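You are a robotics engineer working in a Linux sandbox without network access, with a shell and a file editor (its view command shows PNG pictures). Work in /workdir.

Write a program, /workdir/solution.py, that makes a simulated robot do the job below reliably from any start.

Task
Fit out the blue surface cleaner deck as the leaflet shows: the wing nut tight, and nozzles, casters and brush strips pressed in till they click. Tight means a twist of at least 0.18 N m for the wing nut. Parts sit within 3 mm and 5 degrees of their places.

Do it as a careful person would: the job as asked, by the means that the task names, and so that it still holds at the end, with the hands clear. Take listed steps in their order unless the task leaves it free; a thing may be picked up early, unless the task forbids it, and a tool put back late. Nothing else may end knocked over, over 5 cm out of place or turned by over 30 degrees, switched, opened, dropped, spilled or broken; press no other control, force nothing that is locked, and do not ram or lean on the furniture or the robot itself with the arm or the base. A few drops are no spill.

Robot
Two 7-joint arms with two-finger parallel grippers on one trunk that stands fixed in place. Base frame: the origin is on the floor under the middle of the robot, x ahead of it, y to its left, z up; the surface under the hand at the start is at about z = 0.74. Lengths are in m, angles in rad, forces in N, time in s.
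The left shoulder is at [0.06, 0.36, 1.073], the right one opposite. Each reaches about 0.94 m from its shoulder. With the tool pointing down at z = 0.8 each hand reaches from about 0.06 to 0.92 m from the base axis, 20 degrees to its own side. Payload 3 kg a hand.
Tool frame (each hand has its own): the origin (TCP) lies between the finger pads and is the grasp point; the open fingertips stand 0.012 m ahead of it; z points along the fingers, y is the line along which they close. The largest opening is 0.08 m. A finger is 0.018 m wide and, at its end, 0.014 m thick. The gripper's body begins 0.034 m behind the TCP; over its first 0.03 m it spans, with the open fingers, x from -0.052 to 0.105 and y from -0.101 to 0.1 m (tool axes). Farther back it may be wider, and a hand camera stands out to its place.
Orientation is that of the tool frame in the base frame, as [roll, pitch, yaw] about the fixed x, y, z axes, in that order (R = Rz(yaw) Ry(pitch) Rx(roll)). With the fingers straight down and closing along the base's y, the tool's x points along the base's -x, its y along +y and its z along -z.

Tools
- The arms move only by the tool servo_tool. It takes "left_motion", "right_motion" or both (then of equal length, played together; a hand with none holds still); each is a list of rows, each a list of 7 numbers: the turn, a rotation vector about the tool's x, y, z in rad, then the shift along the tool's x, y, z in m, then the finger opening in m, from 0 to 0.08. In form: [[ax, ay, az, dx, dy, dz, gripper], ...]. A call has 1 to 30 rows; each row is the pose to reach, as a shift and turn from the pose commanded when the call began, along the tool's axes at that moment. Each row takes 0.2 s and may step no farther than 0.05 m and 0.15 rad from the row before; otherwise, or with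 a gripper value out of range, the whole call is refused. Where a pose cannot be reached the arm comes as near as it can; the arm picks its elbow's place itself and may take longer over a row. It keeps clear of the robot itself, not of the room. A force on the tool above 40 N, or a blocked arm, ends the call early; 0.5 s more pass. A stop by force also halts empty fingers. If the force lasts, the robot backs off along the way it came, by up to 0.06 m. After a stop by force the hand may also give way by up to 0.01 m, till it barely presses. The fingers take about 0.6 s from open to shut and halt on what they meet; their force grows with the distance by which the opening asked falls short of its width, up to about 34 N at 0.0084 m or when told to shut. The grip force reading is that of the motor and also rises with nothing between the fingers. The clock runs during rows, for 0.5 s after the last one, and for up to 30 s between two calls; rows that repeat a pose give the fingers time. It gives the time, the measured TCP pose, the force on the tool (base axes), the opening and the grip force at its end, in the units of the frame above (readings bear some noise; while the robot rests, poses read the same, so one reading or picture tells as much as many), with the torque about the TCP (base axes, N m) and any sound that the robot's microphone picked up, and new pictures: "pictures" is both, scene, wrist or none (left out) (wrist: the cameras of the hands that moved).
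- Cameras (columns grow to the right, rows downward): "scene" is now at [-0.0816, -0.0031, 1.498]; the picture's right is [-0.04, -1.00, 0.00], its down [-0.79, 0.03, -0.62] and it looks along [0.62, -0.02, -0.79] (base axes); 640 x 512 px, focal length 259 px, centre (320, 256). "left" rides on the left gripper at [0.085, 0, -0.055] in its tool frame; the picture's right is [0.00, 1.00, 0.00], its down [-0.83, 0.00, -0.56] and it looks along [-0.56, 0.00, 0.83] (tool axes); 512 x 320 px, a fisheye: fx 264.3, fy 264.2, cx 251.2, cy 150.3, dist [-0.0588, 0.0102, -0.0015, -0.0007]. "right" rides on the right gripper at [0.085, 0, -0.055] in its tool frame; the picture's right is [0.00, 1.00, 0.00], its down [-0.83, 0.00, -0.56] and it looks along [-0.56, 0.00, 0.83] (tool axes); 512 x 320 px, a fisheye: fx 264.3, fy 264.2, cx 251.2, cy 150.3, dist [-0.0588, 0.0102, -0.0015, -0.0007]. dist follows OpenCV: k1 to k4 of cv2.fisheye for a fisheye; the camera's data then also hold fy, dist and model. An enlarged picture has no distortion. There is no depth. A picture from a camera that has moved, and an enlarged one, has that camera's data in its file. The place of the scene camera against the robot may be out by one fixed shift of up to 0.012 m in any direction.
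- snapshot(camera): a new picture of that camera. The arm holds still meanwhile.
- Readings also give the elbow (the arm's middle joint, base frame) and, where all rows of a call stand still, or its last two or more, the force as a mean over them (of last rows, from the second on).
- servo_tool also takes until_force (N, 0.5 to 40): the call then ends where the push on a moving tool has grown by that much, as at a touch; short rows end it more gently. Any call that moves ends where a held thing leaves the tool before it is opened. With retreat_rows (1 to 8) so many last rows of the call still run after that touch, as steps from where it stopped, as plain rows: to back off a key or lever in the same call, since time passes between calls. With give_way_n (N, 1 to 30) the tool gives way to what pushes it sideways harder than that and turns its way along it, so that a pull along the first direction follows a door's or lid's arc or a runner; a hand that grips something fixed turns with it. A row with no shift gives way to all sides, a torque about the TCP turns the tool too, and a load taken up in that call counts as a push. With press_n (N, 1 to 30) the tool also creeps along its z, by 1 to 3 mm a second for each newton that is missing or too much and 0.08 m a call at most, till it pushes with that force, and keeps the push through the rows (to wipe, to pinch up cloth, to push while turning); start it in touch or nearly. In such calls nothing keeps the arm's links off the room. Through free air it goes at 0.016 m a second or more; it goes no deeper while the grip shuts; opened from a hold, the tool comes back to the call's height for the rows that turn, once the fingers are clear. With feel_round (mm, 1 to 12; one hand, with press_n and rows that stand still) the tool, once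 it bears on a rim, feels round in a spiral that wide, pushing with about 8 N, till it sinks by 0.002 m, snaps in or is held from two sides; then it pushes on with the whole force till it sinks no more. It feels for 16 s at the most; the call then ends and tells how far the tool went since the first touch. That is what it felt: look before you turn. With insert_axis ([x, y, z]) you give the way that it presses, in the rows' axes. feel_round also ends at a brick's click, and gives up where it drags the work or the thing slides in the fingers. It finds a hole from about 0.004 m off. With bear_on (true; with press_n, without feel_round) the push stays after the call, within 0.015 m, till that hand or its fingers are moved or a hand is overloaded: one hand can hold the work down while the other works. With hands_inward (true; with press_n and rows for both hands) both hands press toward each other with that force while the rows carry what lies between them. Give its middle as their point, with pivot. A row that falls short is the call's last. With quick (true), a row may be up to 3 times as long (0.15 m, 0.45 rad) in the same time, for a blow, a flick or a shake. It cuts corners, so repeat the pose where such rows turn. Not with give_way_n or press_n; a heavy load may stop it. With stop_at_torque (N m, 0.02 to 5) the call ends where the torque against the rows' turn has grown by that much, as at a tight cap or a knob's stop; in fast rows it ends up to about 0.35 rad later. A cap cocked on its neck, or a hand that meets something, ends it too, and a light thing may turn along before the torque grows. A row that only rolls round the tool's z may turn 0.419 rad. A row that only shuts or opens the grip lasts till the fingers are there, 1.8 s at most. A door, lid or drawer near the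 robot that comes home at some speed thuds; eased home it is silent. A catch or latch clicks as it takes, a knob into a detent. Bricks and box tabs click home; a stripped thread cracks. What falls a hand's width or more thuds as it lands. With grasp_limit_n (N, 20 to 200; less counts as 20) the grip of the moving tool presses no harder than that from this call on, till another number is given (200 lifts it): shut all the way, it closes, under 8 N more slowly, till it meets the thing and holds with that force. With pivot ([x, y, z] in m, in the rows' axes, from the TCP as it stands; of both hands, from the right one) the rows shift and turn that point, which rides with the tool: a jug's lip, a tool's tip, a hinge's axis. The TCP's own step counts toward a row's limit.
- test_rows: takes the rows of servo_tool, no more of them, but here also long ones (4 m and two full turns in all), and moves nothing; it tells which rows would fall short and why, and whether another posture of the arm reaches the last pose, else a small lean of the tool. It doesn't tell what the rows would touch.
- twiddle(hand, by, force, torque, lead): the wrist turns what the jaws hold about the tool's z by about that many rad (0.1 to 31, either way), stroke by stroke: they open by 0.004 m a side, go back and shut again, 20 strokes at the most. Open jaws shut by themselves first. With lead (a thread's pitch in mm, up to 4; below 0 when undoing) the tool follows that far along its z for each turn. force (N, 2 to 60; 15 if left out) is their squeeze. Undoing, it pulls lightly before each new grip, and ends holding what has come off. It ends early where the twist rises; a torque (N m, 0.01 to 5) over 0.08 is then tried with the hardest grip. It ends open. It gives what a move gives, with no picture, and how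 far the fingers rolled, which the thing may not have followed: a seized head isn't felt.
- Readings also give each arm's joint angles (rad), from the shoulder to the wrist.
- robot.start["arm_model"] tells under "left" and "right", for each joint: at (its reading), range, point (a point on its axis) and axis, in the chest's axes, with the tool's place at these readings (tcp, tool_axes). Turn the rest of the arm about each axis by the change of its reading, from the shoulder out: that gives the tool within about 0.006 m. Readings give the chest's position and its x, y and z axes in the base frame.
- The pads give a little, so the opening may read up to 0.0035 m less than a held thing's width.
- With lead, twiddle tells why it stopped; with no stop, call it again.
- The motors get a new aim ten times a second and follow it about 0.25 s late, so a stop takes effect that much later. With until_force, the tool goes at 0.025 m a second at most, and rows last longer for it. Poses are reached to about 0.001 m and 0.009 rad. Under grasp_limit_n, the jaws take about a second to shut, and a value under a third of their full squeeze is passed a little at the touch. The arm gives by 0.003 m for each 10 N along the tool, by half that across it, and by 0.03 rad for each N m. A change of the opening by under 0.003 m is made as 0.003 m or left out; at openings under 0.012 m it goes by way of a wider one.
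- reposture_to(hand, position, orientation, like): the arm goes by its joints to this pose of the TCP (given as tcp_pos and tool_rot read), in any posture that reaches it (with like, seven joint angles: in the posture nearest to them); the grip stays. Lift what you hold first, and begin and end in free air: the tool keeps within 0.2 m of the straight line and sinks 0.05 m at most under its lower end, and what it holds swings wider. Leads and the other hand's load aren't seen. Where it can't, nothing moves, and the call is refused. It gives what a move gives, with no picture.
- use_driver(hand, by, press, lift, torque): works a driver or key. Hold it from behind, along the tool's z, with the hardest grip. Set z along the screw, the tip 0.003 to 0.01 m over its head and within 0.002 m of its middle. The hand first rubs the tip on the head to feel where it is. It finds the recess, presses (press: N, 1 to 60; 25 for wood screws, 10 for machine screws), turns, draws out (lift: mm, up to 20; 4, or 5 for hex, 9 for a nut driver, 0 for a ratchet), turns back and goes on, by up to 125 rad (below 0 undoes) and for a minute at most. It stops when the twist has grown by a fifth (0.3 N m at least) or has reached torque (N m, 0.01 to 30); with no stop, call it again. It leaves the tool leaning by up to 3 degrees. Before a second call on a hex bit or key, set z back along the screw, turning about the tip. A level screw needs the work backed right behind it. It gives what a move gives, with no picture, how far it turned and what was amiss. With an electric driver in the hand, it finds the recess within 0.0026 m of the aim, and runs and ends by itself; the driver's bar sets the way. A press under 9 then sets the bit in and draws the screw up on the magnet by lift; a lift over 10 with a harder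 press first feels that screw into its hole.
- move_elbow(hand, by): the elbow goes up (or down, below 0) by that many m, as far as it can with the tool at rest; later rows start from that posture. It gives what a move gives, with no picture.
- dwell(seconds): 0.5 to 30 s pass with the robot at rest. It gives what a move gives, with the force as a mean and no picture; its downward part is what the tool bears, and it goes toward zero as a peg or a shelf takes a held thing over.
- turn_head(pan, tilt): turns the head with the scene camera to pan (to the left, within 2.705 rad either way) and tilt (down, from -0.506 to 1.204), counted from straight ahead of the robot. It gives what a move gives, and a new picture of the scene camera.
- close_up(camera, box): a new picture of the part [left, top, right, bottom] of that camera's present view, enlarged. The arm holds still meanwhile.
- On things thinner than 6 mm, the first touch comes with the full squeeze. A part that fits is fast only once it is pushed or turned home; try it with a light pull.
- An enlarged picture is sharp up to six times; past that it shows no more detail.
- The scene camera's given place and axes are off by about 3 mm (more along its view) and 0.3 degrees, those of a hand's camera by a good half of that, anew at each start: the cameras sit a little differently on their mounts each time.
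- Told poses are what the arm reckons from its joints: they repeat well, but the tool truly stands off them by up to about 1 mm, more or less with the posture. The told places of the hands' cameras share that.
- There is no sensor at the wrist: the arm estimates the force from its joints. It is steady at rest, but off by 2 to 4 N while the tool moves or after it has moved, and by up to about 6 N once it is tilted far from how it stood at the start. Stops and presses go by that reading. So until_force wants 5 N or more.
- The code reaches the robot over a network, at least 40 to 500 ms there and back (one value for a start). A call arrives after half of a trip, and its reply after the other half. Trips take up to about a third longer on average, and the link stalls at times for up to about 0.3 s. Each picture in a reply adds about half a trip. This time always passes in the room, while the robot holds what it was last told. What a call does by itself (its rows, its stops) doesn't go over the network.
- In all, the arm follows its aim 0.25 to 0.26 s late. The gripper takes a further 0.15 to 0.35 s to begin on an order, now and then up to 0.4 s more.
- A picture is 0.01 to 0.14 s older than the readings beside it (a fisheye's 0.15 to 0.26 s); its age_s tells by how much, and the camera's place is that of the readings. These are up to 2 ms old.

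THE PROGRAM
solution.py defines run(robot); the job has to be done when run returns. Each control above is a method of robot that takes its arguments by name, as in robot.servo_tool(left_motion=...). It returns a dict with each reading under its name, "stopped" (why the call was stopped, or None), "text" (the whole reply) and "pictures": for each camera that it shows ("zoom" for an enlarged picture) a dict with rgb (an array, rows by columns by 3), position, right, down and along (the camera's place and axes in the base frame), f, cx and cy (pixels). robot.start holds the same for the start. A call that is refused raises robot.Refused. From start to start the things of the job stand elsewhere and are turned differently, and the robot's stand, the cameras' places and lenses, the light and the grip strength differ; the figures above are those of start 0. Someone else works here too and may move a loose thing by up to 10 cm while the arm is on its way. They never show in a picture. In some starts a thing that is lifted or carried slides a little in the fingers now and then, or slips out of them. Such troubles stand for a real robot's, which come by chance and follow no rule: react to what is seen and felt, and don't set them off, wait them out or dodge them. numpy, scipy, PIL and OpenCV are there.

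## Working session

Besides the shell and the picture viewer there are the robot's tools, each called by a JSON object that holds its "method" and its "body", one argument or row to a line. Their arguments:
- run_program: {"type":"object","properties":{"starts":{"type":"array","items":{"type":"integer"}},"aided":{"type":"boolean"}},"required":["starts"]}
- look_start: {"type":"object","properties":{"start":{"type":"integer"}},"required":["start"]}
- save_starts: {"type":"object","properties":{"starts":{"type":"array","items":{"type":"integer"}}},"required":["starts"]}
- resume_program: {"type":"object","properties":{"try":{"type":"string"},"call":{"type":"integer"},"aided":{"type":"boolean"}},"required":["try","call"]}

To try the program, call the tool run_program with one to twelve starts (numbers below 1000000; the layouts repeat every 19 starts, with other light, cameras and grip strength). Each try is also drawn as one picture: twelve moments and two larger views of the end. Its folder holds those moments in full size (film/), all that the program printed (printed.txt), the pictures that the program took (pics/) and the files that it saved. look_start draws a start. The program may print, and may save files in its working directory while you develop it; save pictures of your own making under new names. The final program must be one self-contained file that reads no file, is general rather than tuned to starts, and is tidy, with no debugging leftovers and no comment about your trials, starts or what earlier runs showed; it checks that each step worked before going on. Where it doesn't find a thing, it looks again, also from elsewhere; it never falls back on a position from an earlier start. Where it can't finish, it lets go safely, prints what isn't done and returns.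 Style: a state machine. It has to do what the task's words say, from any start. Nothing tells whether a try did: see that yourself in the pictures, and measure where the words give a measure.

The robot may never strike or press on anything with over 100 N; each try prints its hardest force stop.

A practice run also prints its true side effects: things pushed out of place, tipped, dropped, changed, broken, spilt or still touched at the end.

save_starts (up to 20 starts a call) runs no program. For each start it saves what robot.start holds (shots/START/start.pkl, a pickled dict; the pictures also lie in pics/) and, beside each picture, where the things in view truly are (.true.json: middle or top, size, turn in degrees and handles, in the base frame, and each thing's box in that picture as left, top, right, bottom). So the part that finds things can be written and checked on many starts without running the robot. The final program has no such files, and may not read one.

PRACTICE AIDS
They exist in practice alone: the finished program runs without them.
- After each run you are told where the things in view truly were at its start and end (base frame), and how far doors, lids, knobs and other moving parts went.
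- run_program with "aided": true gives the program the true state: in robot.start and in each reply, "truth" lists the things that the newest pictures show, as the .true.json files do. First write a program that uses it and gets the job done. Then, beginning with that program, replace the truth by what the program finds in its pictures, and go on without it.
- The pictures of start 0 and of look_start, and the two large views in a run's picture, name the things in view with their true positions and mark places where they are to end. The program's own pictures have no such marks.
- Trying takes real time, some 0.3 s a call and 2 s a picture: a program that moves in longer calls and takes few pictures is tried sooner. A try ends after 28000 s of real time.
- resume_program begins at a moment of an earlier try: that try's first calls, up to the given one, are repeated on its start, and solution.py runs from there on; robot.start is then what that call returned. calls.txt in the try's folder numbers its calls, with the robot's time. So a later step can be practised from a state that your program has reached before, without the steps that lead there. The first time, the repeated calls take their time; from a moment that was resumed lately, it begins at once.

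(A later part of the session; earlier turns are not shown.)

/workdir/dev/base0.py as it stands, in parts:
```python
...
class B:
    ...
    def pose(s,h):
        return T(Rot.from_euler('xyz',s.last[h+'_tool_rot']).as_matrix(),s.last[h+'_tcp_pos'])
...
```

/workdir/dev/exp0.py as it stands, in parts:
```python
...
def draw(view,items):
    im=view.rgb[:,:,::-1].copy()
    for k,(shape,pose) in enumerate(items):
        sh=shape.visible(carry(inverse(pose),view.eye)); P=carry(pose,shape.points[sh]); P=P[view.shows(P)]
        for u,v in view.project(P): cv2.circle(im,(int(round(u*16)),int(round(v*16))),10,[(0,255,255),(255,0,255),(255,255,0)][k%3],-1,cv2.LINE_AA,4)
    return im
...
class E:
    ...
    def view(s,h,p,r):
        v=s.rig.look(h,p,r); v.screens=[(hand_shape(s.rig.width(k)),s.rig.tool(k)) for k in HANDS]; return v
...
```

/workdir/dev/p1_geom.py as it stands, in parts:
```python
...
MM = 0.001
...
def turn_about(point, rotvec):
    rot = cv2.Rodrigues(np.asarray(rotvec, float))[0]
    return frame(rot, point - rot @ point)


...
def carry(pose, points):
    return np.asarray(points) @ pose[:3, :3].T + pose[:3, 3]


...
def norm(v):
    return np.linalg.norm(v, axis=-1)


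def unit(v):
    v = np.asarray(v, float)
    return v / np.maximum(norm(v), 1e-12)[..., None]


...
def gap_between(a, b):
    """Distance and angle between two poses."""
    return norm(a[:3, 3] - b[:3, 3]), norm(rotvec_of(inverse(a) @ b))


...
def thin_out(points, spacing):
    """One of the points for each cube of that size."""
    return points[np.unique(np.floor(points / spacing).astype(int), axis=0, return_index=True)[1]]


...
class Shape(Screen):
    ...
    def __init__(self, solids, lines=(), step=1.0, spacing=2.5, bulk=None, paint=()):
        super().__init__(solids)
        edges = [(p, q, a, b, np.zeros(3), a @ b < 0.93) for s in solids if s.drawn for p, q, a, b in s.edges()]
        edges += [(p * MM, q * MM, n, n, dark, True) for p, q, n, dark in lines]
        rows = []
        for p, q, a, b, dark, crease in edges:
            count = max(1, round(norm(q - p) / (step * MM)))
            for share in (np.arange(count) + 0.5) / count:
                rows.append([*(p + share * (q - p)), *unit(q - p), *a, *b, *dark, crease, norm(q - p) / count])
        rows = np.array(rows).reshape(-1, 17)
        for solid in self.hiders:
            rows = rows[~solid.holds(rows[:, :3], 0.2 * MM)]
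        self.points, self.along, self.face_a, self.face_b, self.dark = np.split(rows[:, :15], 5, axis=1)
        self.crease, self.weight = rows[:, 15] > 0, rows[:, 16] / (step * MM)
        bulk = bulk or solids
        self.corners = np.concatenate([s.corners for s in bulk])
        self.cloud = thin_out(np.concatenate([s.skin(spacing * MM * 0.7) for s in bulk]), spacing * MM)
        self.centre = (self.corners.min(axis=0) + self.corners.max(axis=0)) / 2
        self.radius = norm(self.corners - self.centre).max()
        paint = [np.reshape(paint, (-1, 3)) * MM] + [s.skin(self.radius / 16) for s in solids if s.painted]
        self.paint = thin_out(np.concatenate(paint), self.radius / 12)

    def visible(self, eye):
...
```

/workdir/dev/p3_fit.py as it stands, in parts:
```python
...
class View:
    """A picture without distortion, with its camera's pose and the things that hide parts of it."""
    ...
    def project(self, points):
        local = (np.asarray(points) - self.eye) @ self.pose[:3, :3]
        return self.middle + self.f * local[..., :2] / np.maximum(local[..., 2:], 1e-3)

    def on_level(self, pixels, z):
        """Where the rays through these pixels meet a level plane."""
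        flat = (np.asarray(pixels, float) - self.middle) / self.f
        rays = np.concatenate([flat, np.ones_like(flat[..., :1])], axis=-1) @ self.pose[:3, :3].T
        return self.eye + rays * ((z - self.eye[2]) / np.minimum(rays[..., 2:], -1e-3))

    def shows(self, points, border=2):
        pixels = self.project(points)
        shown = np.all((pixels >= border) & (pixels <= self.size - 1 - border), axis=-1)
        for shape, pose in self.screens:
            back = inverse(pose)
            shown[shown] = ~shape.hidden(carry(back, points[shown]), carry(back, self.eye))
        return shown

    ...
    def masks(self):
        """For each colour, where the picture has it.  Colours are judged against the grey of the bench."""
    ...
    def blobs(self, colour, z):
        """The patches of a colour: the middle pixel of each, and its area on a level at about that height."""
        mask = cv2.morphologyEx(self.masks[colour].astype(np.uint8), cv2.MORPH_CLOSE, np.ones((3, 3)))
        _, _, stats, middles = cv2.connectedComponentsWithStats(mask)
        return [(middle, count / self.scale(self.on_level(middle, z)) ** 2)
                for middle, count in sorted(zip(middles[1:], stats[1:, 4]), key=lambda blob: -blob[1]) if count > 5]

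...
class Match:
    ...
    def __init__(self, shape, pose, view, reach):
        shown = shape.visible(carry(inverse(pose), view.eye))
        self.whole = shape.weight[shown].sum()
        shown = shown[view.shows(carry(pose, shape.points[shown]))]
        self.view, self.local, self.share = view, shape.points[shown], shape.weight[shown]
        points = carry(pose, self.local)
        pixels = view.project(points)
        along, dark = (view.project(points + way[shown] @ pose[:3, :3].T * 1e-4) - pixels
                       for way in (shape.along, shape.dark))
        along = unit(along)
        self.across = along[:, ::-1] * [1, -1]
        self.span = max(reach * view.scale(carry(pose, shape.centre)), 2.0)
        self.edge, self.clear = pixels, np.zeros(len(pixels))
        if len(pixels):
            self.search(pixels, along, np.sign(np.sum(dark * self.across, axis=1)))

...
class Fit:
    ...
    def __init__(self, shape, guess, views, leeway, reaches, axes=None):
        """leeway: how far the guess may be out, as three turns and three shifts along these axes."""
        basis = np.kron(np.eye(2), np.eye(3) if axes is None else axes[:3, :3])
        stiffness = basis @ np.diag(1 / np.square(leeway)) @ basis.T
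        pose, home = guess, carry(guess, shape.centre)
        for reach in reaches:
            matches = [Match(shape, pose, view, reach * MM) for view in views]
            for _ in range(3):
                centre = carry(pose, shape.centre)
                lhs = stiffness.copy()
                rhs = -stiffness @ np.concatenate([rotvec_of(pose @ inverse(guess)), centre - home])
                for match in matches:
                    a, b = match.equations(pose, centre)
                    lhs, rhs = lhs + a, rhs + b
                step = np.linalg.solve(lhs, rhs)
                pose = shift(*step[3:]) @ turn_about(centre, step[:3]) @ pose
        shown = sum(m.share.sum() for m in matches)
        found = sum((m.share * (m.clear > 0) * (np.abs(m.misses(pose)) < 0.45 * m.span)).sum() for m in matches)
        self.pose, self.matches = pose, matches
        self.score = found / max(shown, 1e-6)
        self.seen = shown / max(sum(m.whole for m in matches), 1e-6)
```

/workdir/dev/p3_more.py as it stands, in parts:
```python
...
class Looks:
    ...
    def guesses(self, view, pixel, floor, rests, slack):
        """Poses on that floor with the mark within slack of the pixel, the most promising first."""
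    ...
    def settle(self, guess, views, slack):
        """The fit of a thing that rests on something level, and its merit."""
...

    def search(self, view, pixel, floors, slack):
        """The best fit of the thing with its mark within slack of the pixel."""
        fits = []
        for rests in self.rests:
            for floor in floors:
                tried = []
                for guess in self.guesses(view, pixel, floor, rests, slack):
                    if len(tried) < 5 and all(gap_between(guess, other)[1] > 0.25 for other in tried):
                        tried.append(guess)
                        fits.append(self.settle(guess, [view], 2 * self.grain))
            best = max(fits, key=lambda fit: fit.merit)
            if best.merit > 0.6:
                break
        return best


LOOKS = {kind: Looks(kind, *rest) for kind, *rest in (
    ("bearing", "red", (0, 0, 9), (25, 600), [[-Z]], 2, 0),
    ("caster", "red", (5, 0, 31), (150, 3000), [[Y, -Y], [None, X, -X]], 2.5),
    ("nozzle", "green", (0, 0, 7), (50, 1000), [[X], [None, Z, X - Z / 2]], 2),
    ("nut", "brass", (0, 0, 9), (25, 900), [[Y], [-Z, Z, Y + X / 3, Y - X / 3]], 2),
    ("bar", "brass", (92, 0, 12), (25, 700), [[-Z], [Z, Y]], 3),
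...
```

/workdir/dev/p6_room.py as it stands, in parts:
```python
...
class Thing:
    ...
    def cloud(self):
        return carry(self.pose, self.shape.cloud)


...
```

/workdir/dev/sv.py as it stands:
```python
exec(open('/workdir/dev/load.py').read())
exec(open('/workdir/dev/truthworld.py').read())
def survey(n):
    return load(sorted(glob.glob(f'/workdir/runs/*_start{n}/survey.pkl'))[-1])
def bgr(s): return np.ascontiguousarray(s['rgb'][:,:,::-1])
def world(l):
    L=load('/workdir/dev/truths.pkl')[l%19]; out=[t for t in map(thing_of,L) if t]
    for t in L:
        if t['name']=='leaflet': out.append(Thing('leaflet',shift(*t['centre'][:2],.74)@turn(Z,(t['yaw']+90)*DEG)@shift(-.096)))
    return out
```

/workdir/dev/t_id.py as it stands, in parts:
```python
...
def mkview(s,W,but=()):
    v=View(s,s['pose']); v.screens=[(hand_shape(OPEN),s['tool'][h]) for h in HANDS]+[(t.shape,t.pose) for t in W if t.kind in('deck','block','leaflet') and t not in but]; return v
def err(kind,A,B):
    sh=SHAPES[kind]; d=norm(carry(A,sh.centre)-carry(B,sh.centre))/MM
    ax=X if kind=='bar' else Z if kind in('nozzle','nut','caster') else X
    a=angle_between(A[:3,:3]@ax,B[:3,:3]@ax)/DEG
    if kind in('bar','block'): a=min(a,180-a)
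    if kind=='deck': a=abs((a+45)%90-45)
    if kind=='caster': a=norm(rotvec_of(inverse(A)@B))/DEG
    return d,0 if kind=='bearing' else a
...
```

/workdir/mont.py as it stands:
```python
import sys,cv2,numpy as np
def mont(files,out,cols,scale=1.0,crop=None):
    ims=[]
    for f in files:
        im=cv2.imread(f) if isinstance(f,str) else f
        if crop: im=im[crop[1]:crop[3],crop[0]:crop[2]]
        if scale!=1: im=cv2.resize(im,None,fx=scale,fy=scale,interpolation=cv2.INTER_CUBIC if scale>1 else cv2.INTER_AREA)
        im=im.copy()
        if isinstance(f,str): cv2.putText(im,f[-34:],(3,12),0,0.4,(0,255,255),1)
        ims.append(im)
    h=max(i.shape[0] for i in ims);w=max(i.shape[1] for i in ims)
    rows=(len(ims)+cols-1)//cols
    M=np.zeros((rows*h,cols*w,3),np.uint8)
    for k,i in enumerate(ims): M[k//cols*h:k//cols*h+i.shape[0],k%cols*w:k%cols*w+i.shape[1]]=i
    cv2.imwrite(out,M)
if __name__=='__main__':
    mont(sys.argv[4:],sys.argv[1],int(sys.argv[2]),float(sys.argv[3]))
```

View /workdir/v/a.png

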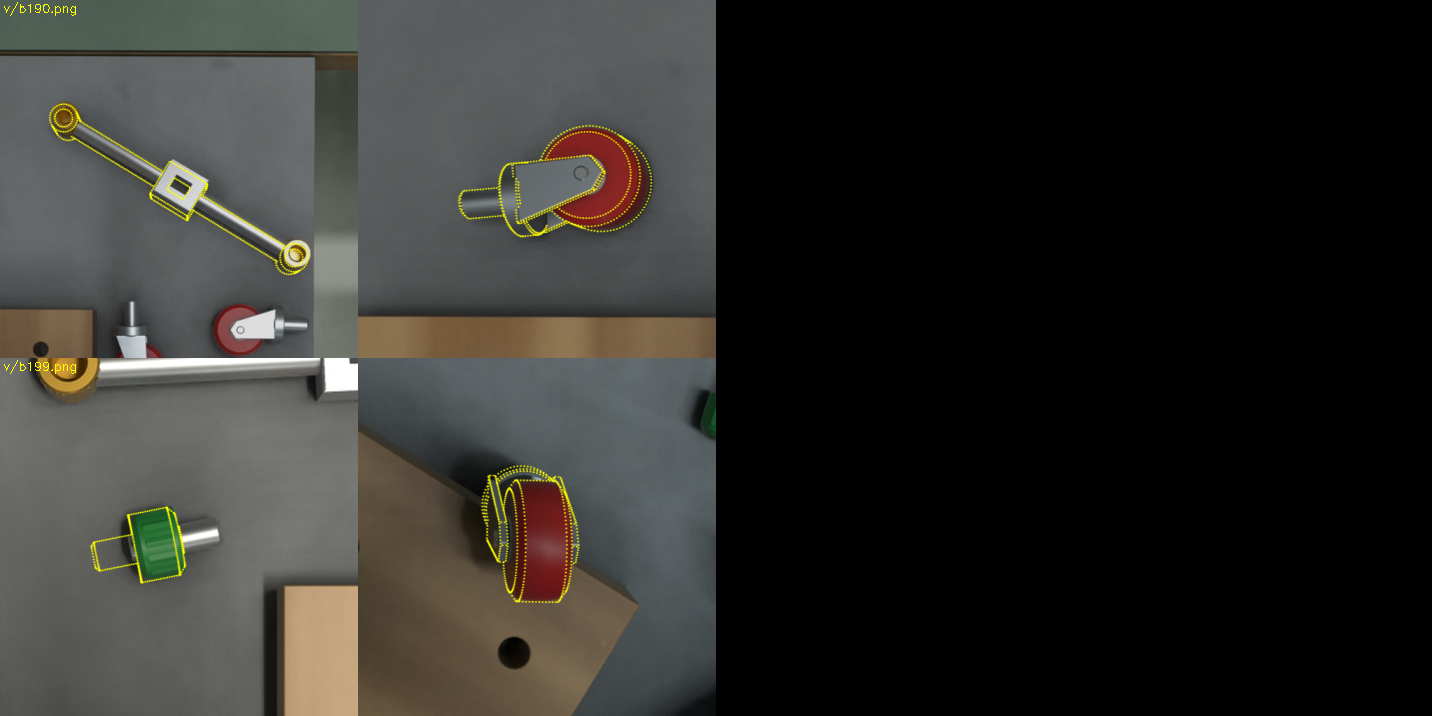

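```bash
cd /workdir; python - <<'EOF'
s=open('dev/p3_fit.py').read()
s=s.replace('''        along = unit(along)
        self.across''','''        self.share = shape.weight[shown] * np.minimum(norm(along) / 1e-4 / scale, 1)
        along = unit(along)
        self.across''')
s=s.replace('''        self.view, self.local, self.share = view, shape.points[shown], shape.weight[shown]
''','''        self.view, self.local, self.shown = view, shape.points[shown], shape.weight[shown].sum()
        scale = view.scale(carry(pose, shape.centre))
''').replace("max(reach * view.scale(carry(pose, shape.centre)), 2.0)","max(reach * scale, 2.0)")
s=s.replace('''        shown = sum(m.share.sum() for m in matches)
''','').replace("found / max(shown, 1e-6)","found / max(sum(m.share.sum() for m in matches), 1e-6)").replace("self.seen = shown /","self.seen = sum(m.shown for m in matches) /")
open('dev/p3_fit.py','w').write(s)
EOF
cat > /tmp/t.py <<'EOF'
__name__='x'; exec(open('/workdir/dev/t_id.py').read())
S=survey(200); W=world(200); L=LOOKS['nozzle']
for s in S['shots']:
    if 'nozzle' in s['name']:
        v=mkview(s,W); th=min((t for t in W if t.kind=='nozzle'),key=lambda t:norm(v.project(t.centre)-256)); px=v.blobs('green',.75)[0][0]
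        G=L.guesses(v,px,.74,L.rests[0],.016)
        for g in G[:8]:
            f=L.settle(g,[v],.004); print(np.round(err('nozzle',g,th.pose),1),np.round(err('nozzle',f.pose,th.pose),1),round(f.merit,2))
        print('truth',L.settle(th.pose,[v],.004).merit)
EOF
python /tmp/t.py
```

```text
[1.5 6.3] [2.  1.7] 0.68
[1.4 2.1] [2.  0.3] 0.82
[ 1.4 14.7] [1.4 7.5] 0.4
[ 2.6 10.4] [2.  0.3] 0.81
[ 11.2 177.9] [ 10.6 179.5] 0.4
[ 11.1 173.7] [ 10.6 179.3] 0.39
[ 11.3 169.5] [ 10.6 179.7] 0.4
[ 2.7 18.8] [1.7 4. ] 0.61
truth 0.7674445294804874
[0.6 5.7] [0.9 5.4] 0.41
[1.  2.6] [0.8 0.4] 0.81
[ 1.2 14.1] [1.2 9.4] 0.41
[ 0.7 11. ] [1.4 6.7] 0.37
[ 12.4 178.4] [ 12.5 179.7] 0.47
[ 12.4 170.1] [ 12.5 179.4] 0.46
[ 12.3 173.2] [ 12.5 179.7] 0.5
[ 1.8 19.4] [ 3.2 15.8] 0.22
truth 0.8183075470063236
```

```bash
cd /workdir; python - <<'EOF'
s=open('dev/p3_more.py').read()
a=s.index("    def search(self"); b=s.index("LOOKS = ")
s=s[:a]+'''    def polish(self, fit, views):
        """Tries for a better fit from the pose found, and from slightly turned ones."""
        centre = carry(fit.pose, self.shape.centre)
        for way in (0, 1, -1):
            guess = turn_about(centre, Z * way * self.grain / self.shape.radius) @ fit.pose
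            fit = max(fit, self.settle(guess, views, self.grain), key=lambda fit: fit.merit)
        return fit

    def search(self, view, pixel, floors, slack):
        """The best fit of the thing with its mark within slack of the pixel."""
        best = None
        for rests in self.rests:
            for floor in floors:
                tried = []
                for guess in self.guesses(view, pixel, floor, rests, slack):
                    if len(tried) < 3 or len(tried) < 6 and all(gap_between(guess, other)[1] > 0.3 for other in tried):
                        tried.append(guess)
                fit = max((self.settle(guess, [view], 2 * self.grain) for guess in tried), key=lambda fit: fit.merit)
                fit = self.polish(fit, [view])
                best = fit if best is None or fit.merit > best.merit else best
            if best.merit > 0.55:
                break
        return best


'''+s[b:]
open('dev/p3_more.py','w').write(s)
s=open('dev/p1_geom.py').read()
s=s.replace("self.paint = thin_out(np.concatenate(paint), self.radius / 12)","self.paint = thin_out(np.concatenate(paint), self.radius / 12)\n        self.paint = self.paint[::len(self.paint) // 250 + 1]")
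open('dev/p1_geom.py','w').write(s)
EOF
cat > dev/t_wide.py <<'EOF'
__name__='x'; exec(open('/workdir/dev/t_id.py').read())
from collections import defaultdict
res=defaultdict(list); bad=[]; spurious=defaultdict(list)
for n in map(int,sys.argv[1:]):
    S=survey(n); W=world(n); seen=set()
    for s in S['shots']:
        if s['name'] not in('scene','right0','right1','right2','right3','left0','left1'): continue
        for kind in (('deck','leaflet') if s['name']=='scene' else ('deck',) if s['name']=='right3' else ('block',) if s['name']=='right2' else ('strip',) if s['name']=='left1' else ()):
            L=LOOKS[kind]; v=mkview(s,W,[t for t in W if t.kind==kind]); z=.74+L.mark[2]
            for px,area in v.blobs(L.colour,z):
                p=v.on_level(px,z)
                if not L.areas[0]<area<L.areas[1] or not v.shows(p[None])[0] or not(.2<p[0]<1.2 and abs(p[1])<.7): continue
                t=time.time(); f=L.search(v,px,[.74],.04); t=time.time()-t
                th=min((t for t in W if t.kind==kind),key=lambda t:norm(t.centre-carry(f.pose,L.shape.centre))); d,a=err(kind,f.pose,th.pose)
                if d<25 and a<5: res[kind+s['name']].append((f.merit,d,a,t,area/MM**2)); seen.add(id(th))
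                else: print(n,s['name'],kind,'at',p.round(2),'merit %.2f d %.0f a %.0f area %.0f'%(f.merit,d,a,area/MM**2)); bad.append(draw(v,[(L.shape,f.pose)]))
        if s['name']!='scene':
            v=mkview(s,W)
            for kind in ('bearing','caster','nozzle','nut','bar'):
                L=LOOKS[kind]; marks=[(t,carry(t.pose,L.mark*[k,1,1])) for t in W if t.kind==kind for k in((1,-1) if kind=='bar' else (1,))]
                for px,area in v.blobs(L.colour,.752):
                    p=v.on_level(px,.752)
                    if not L.areas[0]<area<L.areas[1] or not v.shows(p[None]+[0,0,.012])[0] or not(.2<p[0]<1.2 and abs(p[1])<.7): continue
                    hit=[t for t,m in marks if norm(v.project(m)-px)/v.scale(m)<.016]; seen.update(map(id,hit))
                    if not any(norm(v.project(t.cloud())-px).min()<6 for t in W if t.kind in LOOKS and LOOKS[t.kind].colour==L.colour): spurious[kind].append((n,s['name'],*(p[:2]-[t for t in W if t.kind=='deck'][0].pose[:2,3]).round(2).tolist(),round(area/MM**2)))
    m=[t.kind for t in W if id(t) not in seen]
    if m: print(n,'missed',m)
for k,r in res.items(): print(k,len(r),*np.percentile(r,[0,50,100],axis=0).round(2).T)
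for k,r in spurious.items(): print(k,len(r),r[::len(r)//6+1])
if bad: mont(bad[:12],'/workdir/v/b%s.png'%sys.argv[1],6,.5)
EOF
(python dev/t_wide.py 190 191 192 193 194 195 196 197 198 > /tmp/f1.txt 2>&1 &  python dev/t_wide.py 199 200 201 202 203 204 205 206 207 208 > /tmp/f2.txt 2>&1; wait); cat /tmp/f1.txt /tmp/f2.txt; python mont.py v/a.png 1 1 v/b190.png v/b199.png
```

```text
190 left1 strip at [0.74 0.49 0.76] merit 0.40 d 267 a 85 area 3659
190 left1 strip at [0.55 0.6  0.76] merit 0.45 d 255 a 94 area 1905
190 left1 strip at [0.54 0.56 0.76] merit 0.27 d 190 a 90 area 600
190 left1 strip at [ 0.64 -0.01  0.76] merit 0.20 d 204 a 46 area 562
190 missed ['leaflet']
191 left1 strip at [0.7  0.53 0.76] merit 0.63 d 324 a 91 area 3790
191 left1 strip at [0.49 0.64 0.76] merit 0.34 d 220 a 90 area 1594
191 left1 strip at [0.6  0.03 0.76] merit 0.31 d 230 a 108 area 947
191 left1 strip at [0.49 0.61 0.76] merit 0.26 d 197 a 90 area 618
191 missed ['block', 'leaflet']
192 scene leaflet at [0.34 0.39 0.88] merit 0.38 d 629 a 1 area 568124
192 left1 strip at [0.74 0.44 0.76] merit 0.41 d 332 a 78 area 3851
192 left1 strip at [0.55 0.54 0.76] merit 0.49 d 295 a 86 area 2323
192 left1 strip at [0.55 0.51 0.76] merit 0.28 d 247 a 90 area 818
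192 left1 strip at [ 0.65 -0.06  0.76] merit 0.10 d 198 a 37 area 618
192 missed ['leaflet']
193 scene leaflet at [0.58 0.37 0.88] merit 0.29 d 545 a 2 area 481168
193 left1 strip at [0.3  0.11 0.76] merit 0.90 d 263 a 89 area 12903
193 left1 strip at [0.79 0.44 0.76] merit 0.41 d 311 a 90 area 4047
193 left1 strip at [0.6  0.55 0.76] merit 0.44 d 295 a 86 area 1940
193 left1 strip at [0.59 0.51 0.76] merit 0.24 d 202 a 90 area 744
193 missed ['caster', 'strip', 'strip', 'leaflet']
194 left1 strip at [0.98 0.52 0.76] merit 0.71 d 275 a 92 area 14741
194 left1 strip at [0.43 0.15 0.76] merit 0.57 d 205 a 90 area 11761
194 left1 strip at [0.48 0.2  0.76] merit 0.44 d 196 a 84 area 2389
194 left1 strip at [0.74 0.59 0.76] merit 0.42 d 233 a 129 area 1156
194 left1 strip at [ 0.85 -0.02  0.76] merit 0.33 d 199 a 47 area 841
194 left1 strip at [0.75 0.56 0.76] merit 0.30 d 218 a 145 area 677
194 missed ['strip', 'strip', 'leaflet']
195 scene leaflet at [0.43 0.32 0.88] merit 0.19 d 545 a 101 area 472867
195 left1 strip at [0.74 0.44 0.76] merit 0.40 d 224 a 94 area 4273
195 left1 strip at [0.55 0.55 0.76] merit 0.45 d 286 a 86 area 1808
195 left1 strip at [0.54 0.51 0.76] merit 0.28 d 238 a 90 area 736
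195 left1 strip at [ 0.64 -0.06  0.76] merit 0.41 d 131 a 74 area 559
195 missed ['strip', 'strip', 'leaflet']
196 scene leaflet at [0.68 0.68 0.88] merit 0.30 d 621 a 179 area 563079
196 left1 strip at [0.93 0.57 0.76] merit 0.73 d 290 a 89 area 13987
196 left1 strip at [0.38 0.18 0.76] merit 0.82 d 303 a 89 area 9356
196 left1 strip at [0.7  0.64 0.76] merit 0.27 d 243 a 14 area 1202
196 left1 strip at [0.43 0.25 0.76] merit 0.40 d 208 a 90 area 988
196 left1 strip at [0.69 0.61 0.76] merit 0.26 d 233 a 5 area 817
196 left1 strip at [0.8  0.03 0.76] merit 0.29 d 115 a 50 area 873
196 missed ['bearing', 'strip', 'strip']
197 scene leaflet at [0.4  0.41 0.88] merit 0.30 d 562 a 92 area 483801
197 left1 strip at [0.7  0.53 0.76] merit 0.46 d 215 a 90 area 3426
197 left1 strip at [0.49 0.64 0.76] merit 0.36 d 191 a 90 area 1392
197 left1 strip at [0.6  0.03 0.76] merit 0.25 d 269 a 105 area 928
197 left1 strip at [0.59 0.11 0.76] merit 0.27 d 224 a 16 area 559
197 missed ['bearing', 'leaflet']
198 left1 strip at [0.88 0.52 0.76] merit 0.71 d 290 a 91 area 15581
198 left1 strip at [0.62 0.06 0.76] merit 0.56 d 90 a 1 area 7432
198 left1 strip at [0.64 0.59 0.76] merit 0.32 d 240 a 152 area 1226
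198 left1 strip at [ 0.74 -0.02  0.76] merit 0.39 d 174 a 39 area 934
198 left1 strip at [0.65 0.56 0.76] merit 0.26 d 234 a 154 area 818
198 missed ['strip', 'strip', 'leaflet']
deckscene 9 [0.44 0.67 0.8 ] [ 3.72  6.04 21.84] [0.09 0.43 1.21] [0.31 0.4  0.43] [51608.56 54706.21 56791.22]
blockright2 8 [0.55 0.77 0.85] [0.34 1.29 2.62] [0.05 0.13 0.37] [0.19 0.21 0.25] [10270.01 23295.23 29875.75]
deckright3 9 [0.42 0.49 0.53] [0.48 1.23 1.93] [0.04 0.08 0.5 ] [0.46 0.52 0.61] [52425.68 57632.07 64087.92]
stripleft1 26 [0.85 0.96 0.99] [0.36 1.63 4.79] [0.01 0.38 2.88] [0.31 0.34 0.41] [  868.76  2159.11 12097.42]
leafletscene 1 [0.8 0.8 0.8] [12.92 12.92 12.92] [0.95 0.95 0.95] [0.22 0.22 0.22] [139956.21 139956.21 139956.21]
bearing 24 [(190, 'right3', 0.26, -0.06, 28), (191, 'right2', -0.01, -0.31, 50), (191, 'right2', -0.05, -0.31, 29), (193, 'right3', 0.24, -0.15, 25), (197, 'right2', -0.02, -0.3, 209)]
nut 7 [(194, 'left1', 0.26, 0.57, 853), (196, 'left1', 0.26, 0.57, 896), (196, 'left1', 0.24, 0.62, 33), (198, 'left1', 0.28, 0.59, 55)]
bar 4 [(194, 'left1', 0.28, 0.59, 46), (196, 'left1', 0.28, 0.6, 59), (196, 'left1', 0.24, 0.62, 33), (198, 'left1', 0.28, 0.59, 55)]
caster 1 [(197, 'right2', -0.02, -0.3, 209)]
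199 scene leaflet at [0.42 0.42 0.88] merit 0.28 d 476 a 69 area 553305
199 left1 strip at [0.74 0.54 0.76] merit 0.41 d 293 a 90 area 4084
199 left1 strip at [0.55 0.64 0.76] merit 0.49 d 279 a 86 area 1850
199 left1 strip at [0.54 0.61 0.76] merit 0.28 d 201 a 90 area 685
199 left1 strip at [0.65 0.03 0.76] merit 0.22 d 133 a 54 area 545
199 missed ['strip', 'leaflet']
200 left1 strip at [0.74 0.49 0.76] merit 0.43 d 290 a 90 area 4520
200 left1 strip at [0.55 0.59 0.76] merit 0.46 d 262 a 94 area 1783
200 left1 strip at [0.54 0.55 0.76] merit 0.28 d 223 a 90 area 682
200 left1 strip at [ 0.64 -0.01  0.76] merit 0.39 d 215 a 55 area 623
200 missed ['strip', 'leaflet']
201 scene leaflet at [0.58 0.38 0.88] merit 0.41 d 491 a 3 area 529929
201 left1 strip at [0.32 0.18 0.76] merit 0.77 d 214 a 91 area 9924
201 left1 strip at [0.79 0.54 0.76] merit 0.52 d 356 a 114 area 3899
201 left1 strip at [0.6  0.65 0.76] merit 0.45 d 274 a 86 area 1759
201 left1 strip at [0.59 0.61 0.76] merit 0.23 d 179 a 90 area 618
201 left1 strip at [0.7  0.04 0.76] merit 0.80 d 212 a 125 area 608
201 missed ['leaflet']
202 scene leaflet at [0.43 0.34 0.88] merit 0.22 d 517 a 69 area 452446
202 left1 strip at [0.74 0.49 0.76] merit 0.41 d 245 a 116 area 4237
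202 left1 strip at [0.55 0.6  0.76] merit 0.45 d 236 a 86 area 1835
202 left1 strip at [0.54 0.56 0.76] merit 0.24 d 170 a 90 area 629
202 left1 strip at [ 0.64 -0.01  0.76] merit 0.51 d 147 a 51 area 562
202 missed ['bearing', 'strip', 'leaflet']
203 scene leaflet at [0.56 0.36 0.88] merit 0.30 d 388 a 17 area 465750
203 left1 strip at [0.32 0.19 0.76] merit 0.80 d 245 a 89 area 11735
203 left1 strip at [0.79 0.54 0.76] merit 0.51 d 227 a 106 area 4260
203 left1 strip at [0.6  0.65 0.76] merit 0.40 d 240 a 86 area 1891
203 left1 strip at [0.59 0.61 0.76] merit 0.24 d 195 a 90 area 657
203 left1 strip at [0.69 0.04 0.76] merit 0.17 d 179 a 87 area 615
203 missed ['leaflet']
204 scene leaflet at [0.36 0.38 0.88] merit 0.29 d 509 a 94 area 517565
204 left1 strip at [0.64 0.27 0.76] merit 0.34 d 228 a 91 area 3524
204 left1 strip at [0.7  0.53 0.76] merit 0.57 d 301 a 90 area 4091
204 left1 strip at [0.49 0.65 0.76] merit 0.39 d 263 a 90 area 1412
204 left1 strip at [0.6  0.03 0.76] merit 0.23 d 214 a 83 area 949
204 left1 strip at [0.49 0.61 0.76] merit 0.28 d 237 a 90 area 630
204 left1 strip at [0.59 0.12 0.76] merit 0.24 d 192 a 86 area 555
204 missed ['block', 'leaflet']
205 scene leaflet at [0.6  0.37 0.88] merit 0.39 d 485 a 6 area 508766
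205 left1 strip at [0.32 0.2  0.76] merit 0.46 d 250 a 110 area 14363
205 left1 strip at [0.79 0.54 0.76] merit 0.46 d 226 a 60 area 3975
205 left1 strip at [0.6  0.64 0.76] merit 0.41 d 244 a 94 area 1808
205 left1 strip at [0.59 0.61 0.76] merit 0.28 d 212 a 90 area 608
205 left1 strip at [0.69 0.04 0.76] merit 0.63 d 155 a 42 area 528
205 missed ['strip', 'strip', 'block', 'leaflet']
206 scene leaflet at [0.67 0.41 0.88] merit 0.34 d 465 a 178 area 575151
206 left1 strip at [0.88 0.52 0.76] merit 0.70 d 356 a 89 area 15647
206 left1 strip at [0.63 0.05 0.76] merit 0.62 d 93 a 4 area 6849
206 left1 strip at [0.64 0.59 0.76] merit 0.33 d 241 a 21 area 1303
206 left1 strip at [ 0.75 -0.02  0.76] merit 0.44 d 141 a 48 area 874
206 left1 strip at [0.65 0.56 0.76] merit 0.31 d 235 a 17 area 705
206 missed ['strip', 'leaflet']
207 scene leaflet at [0.43 0.45 0.88] merit 0.26 d 639 a 146 area 574972
207 left1 strip at [0.72 0.22 0.76] merit 0.93 d 44 a 22 area 9505
207 left1 strip at [0.74 0.49 0.76] merit 0.42 d 213 a 90 area 3784
207 left1 strip at [0.55 0.6  0.76] merit 0.43 d 232 a 86 area 2020
207 left1 strip at [0.55 0.56 0.76] merit 0.25 d 169 a 90 area 755
207 left1 strip at [ 0.64 -0.01  0.76] merit 0.26 d 156 a 84 area 595
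207 missed ['bearing', 'strip', 'leaflet']
208 scene leaflet at [0.43 0.37 0.88] merit 0.28 d 499 a 87 area 452385
208 left1 strip at [0.61 0.31 0.76] merit 0.77 d 21 a 10 area 4579
208 left1 strip at [0.7  0.53 0.76] merit 0.65 d 261 a 92 area 4200
208 left1 strip at [0.5  0.64 0.76] merit 0.38 d 211 a 90 area 1498
208 left1 strip at [0.6  0.03 0.76] merit 0.20 d 215 a 100 area 992
208 left1 strip at [0.49 0.61 0.76] merit 0.29 d 185 a 90 area 632
208 left1 strip at [0.68 0.24 0.76] merit 0.39 d 117 a 65 area 531
208 missed ['strip', 'block', 'leaflet']
deckscene 10 [0.54 0.8  0.83] [ 1.84  7.25 15.21] [0.06 0.36 0.71] [0.37 0.39 0.46] [51828.1  53481.01 55517.31]
blockright2 7 [0.69 0.75 0.82] [0.58 1.78 2.06] [0.05 0.08 0.58] [0.2  0.2  0.23] [12700.23 18264.17 25012.56]
deckright3 10 [0.42 0.47 0.53] [0.23 1.51 2.44] [0.01 0.08 0.23] [0.48 0.51 0.56] [50634.74 57233.71 59478.6 ]
stripleft1 32 [0.85 0.95 1.  ] [0.48 1.8  7.14] [0.   0.42 2.77] [0.32 0.34 0.4 ] [  745.23  2477.56 10392.35]
bearing 23 [(199, 'right2', -0.01, -0.3, 70), (200, 'right3', 0.25, -0.24, 43), (201, 'right3', 0.27, -0.1, 32), (204, 'right2', -0.03, -0.31, 43), (205, 'right3', 0.24, -0.17, 34), (208, 'right0', -0.13, -0.13, 45)]
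nut 3 [(206, 'left1', 0.26, 0.57, 824), (206, 'left1', 0.28, 0.59, 58), (206, 'left1', 0.24, 0.61, 33)]
bar 2 [(206, 'left1', 0.28, 0.59, 58), (206, 'left1', 0.24, 0.61, 33)]
caster 2 [(208, 'right2', -0.03, -0.27, 385), (208, 'right2', -0.08, -0.24, 158)]
```

```bash
cd /workdir; cat > /tmp/t.py <<'EOF'
__name__='x'; exec(open('/workdir/dev/t_id.py').read())
C={'wood':(0,128,255),'white':(255,0,255),'black':(0,255,0),'red':(0,0,255),'brass':(0,255,255)}
ims=[]
for n,name in ((190,'scene'),(205,'scene'),(191,'right2'),(208,'right2'),(193,'left1'),(198,'left1')):
    s=[s for s in survey(n)['shots'] if s['name']==name][0]; v=View(s,s['pose']); im=bgr(s).copy()
    for c in (('white',) if name=='scene' else ('wood','red') if name=='right2' else ('black','white')): im[v.masks[c]]=(im[v.masks[c]]*.5+np.array(C[c])*.5)
    ims.append(im[:,:512] if name!='scene' else im[:,64:576])
mont(ims,'/workdir/v/a.png',3,.9)
EOF
python /tmp/t.py
```

```text
(no output)
```

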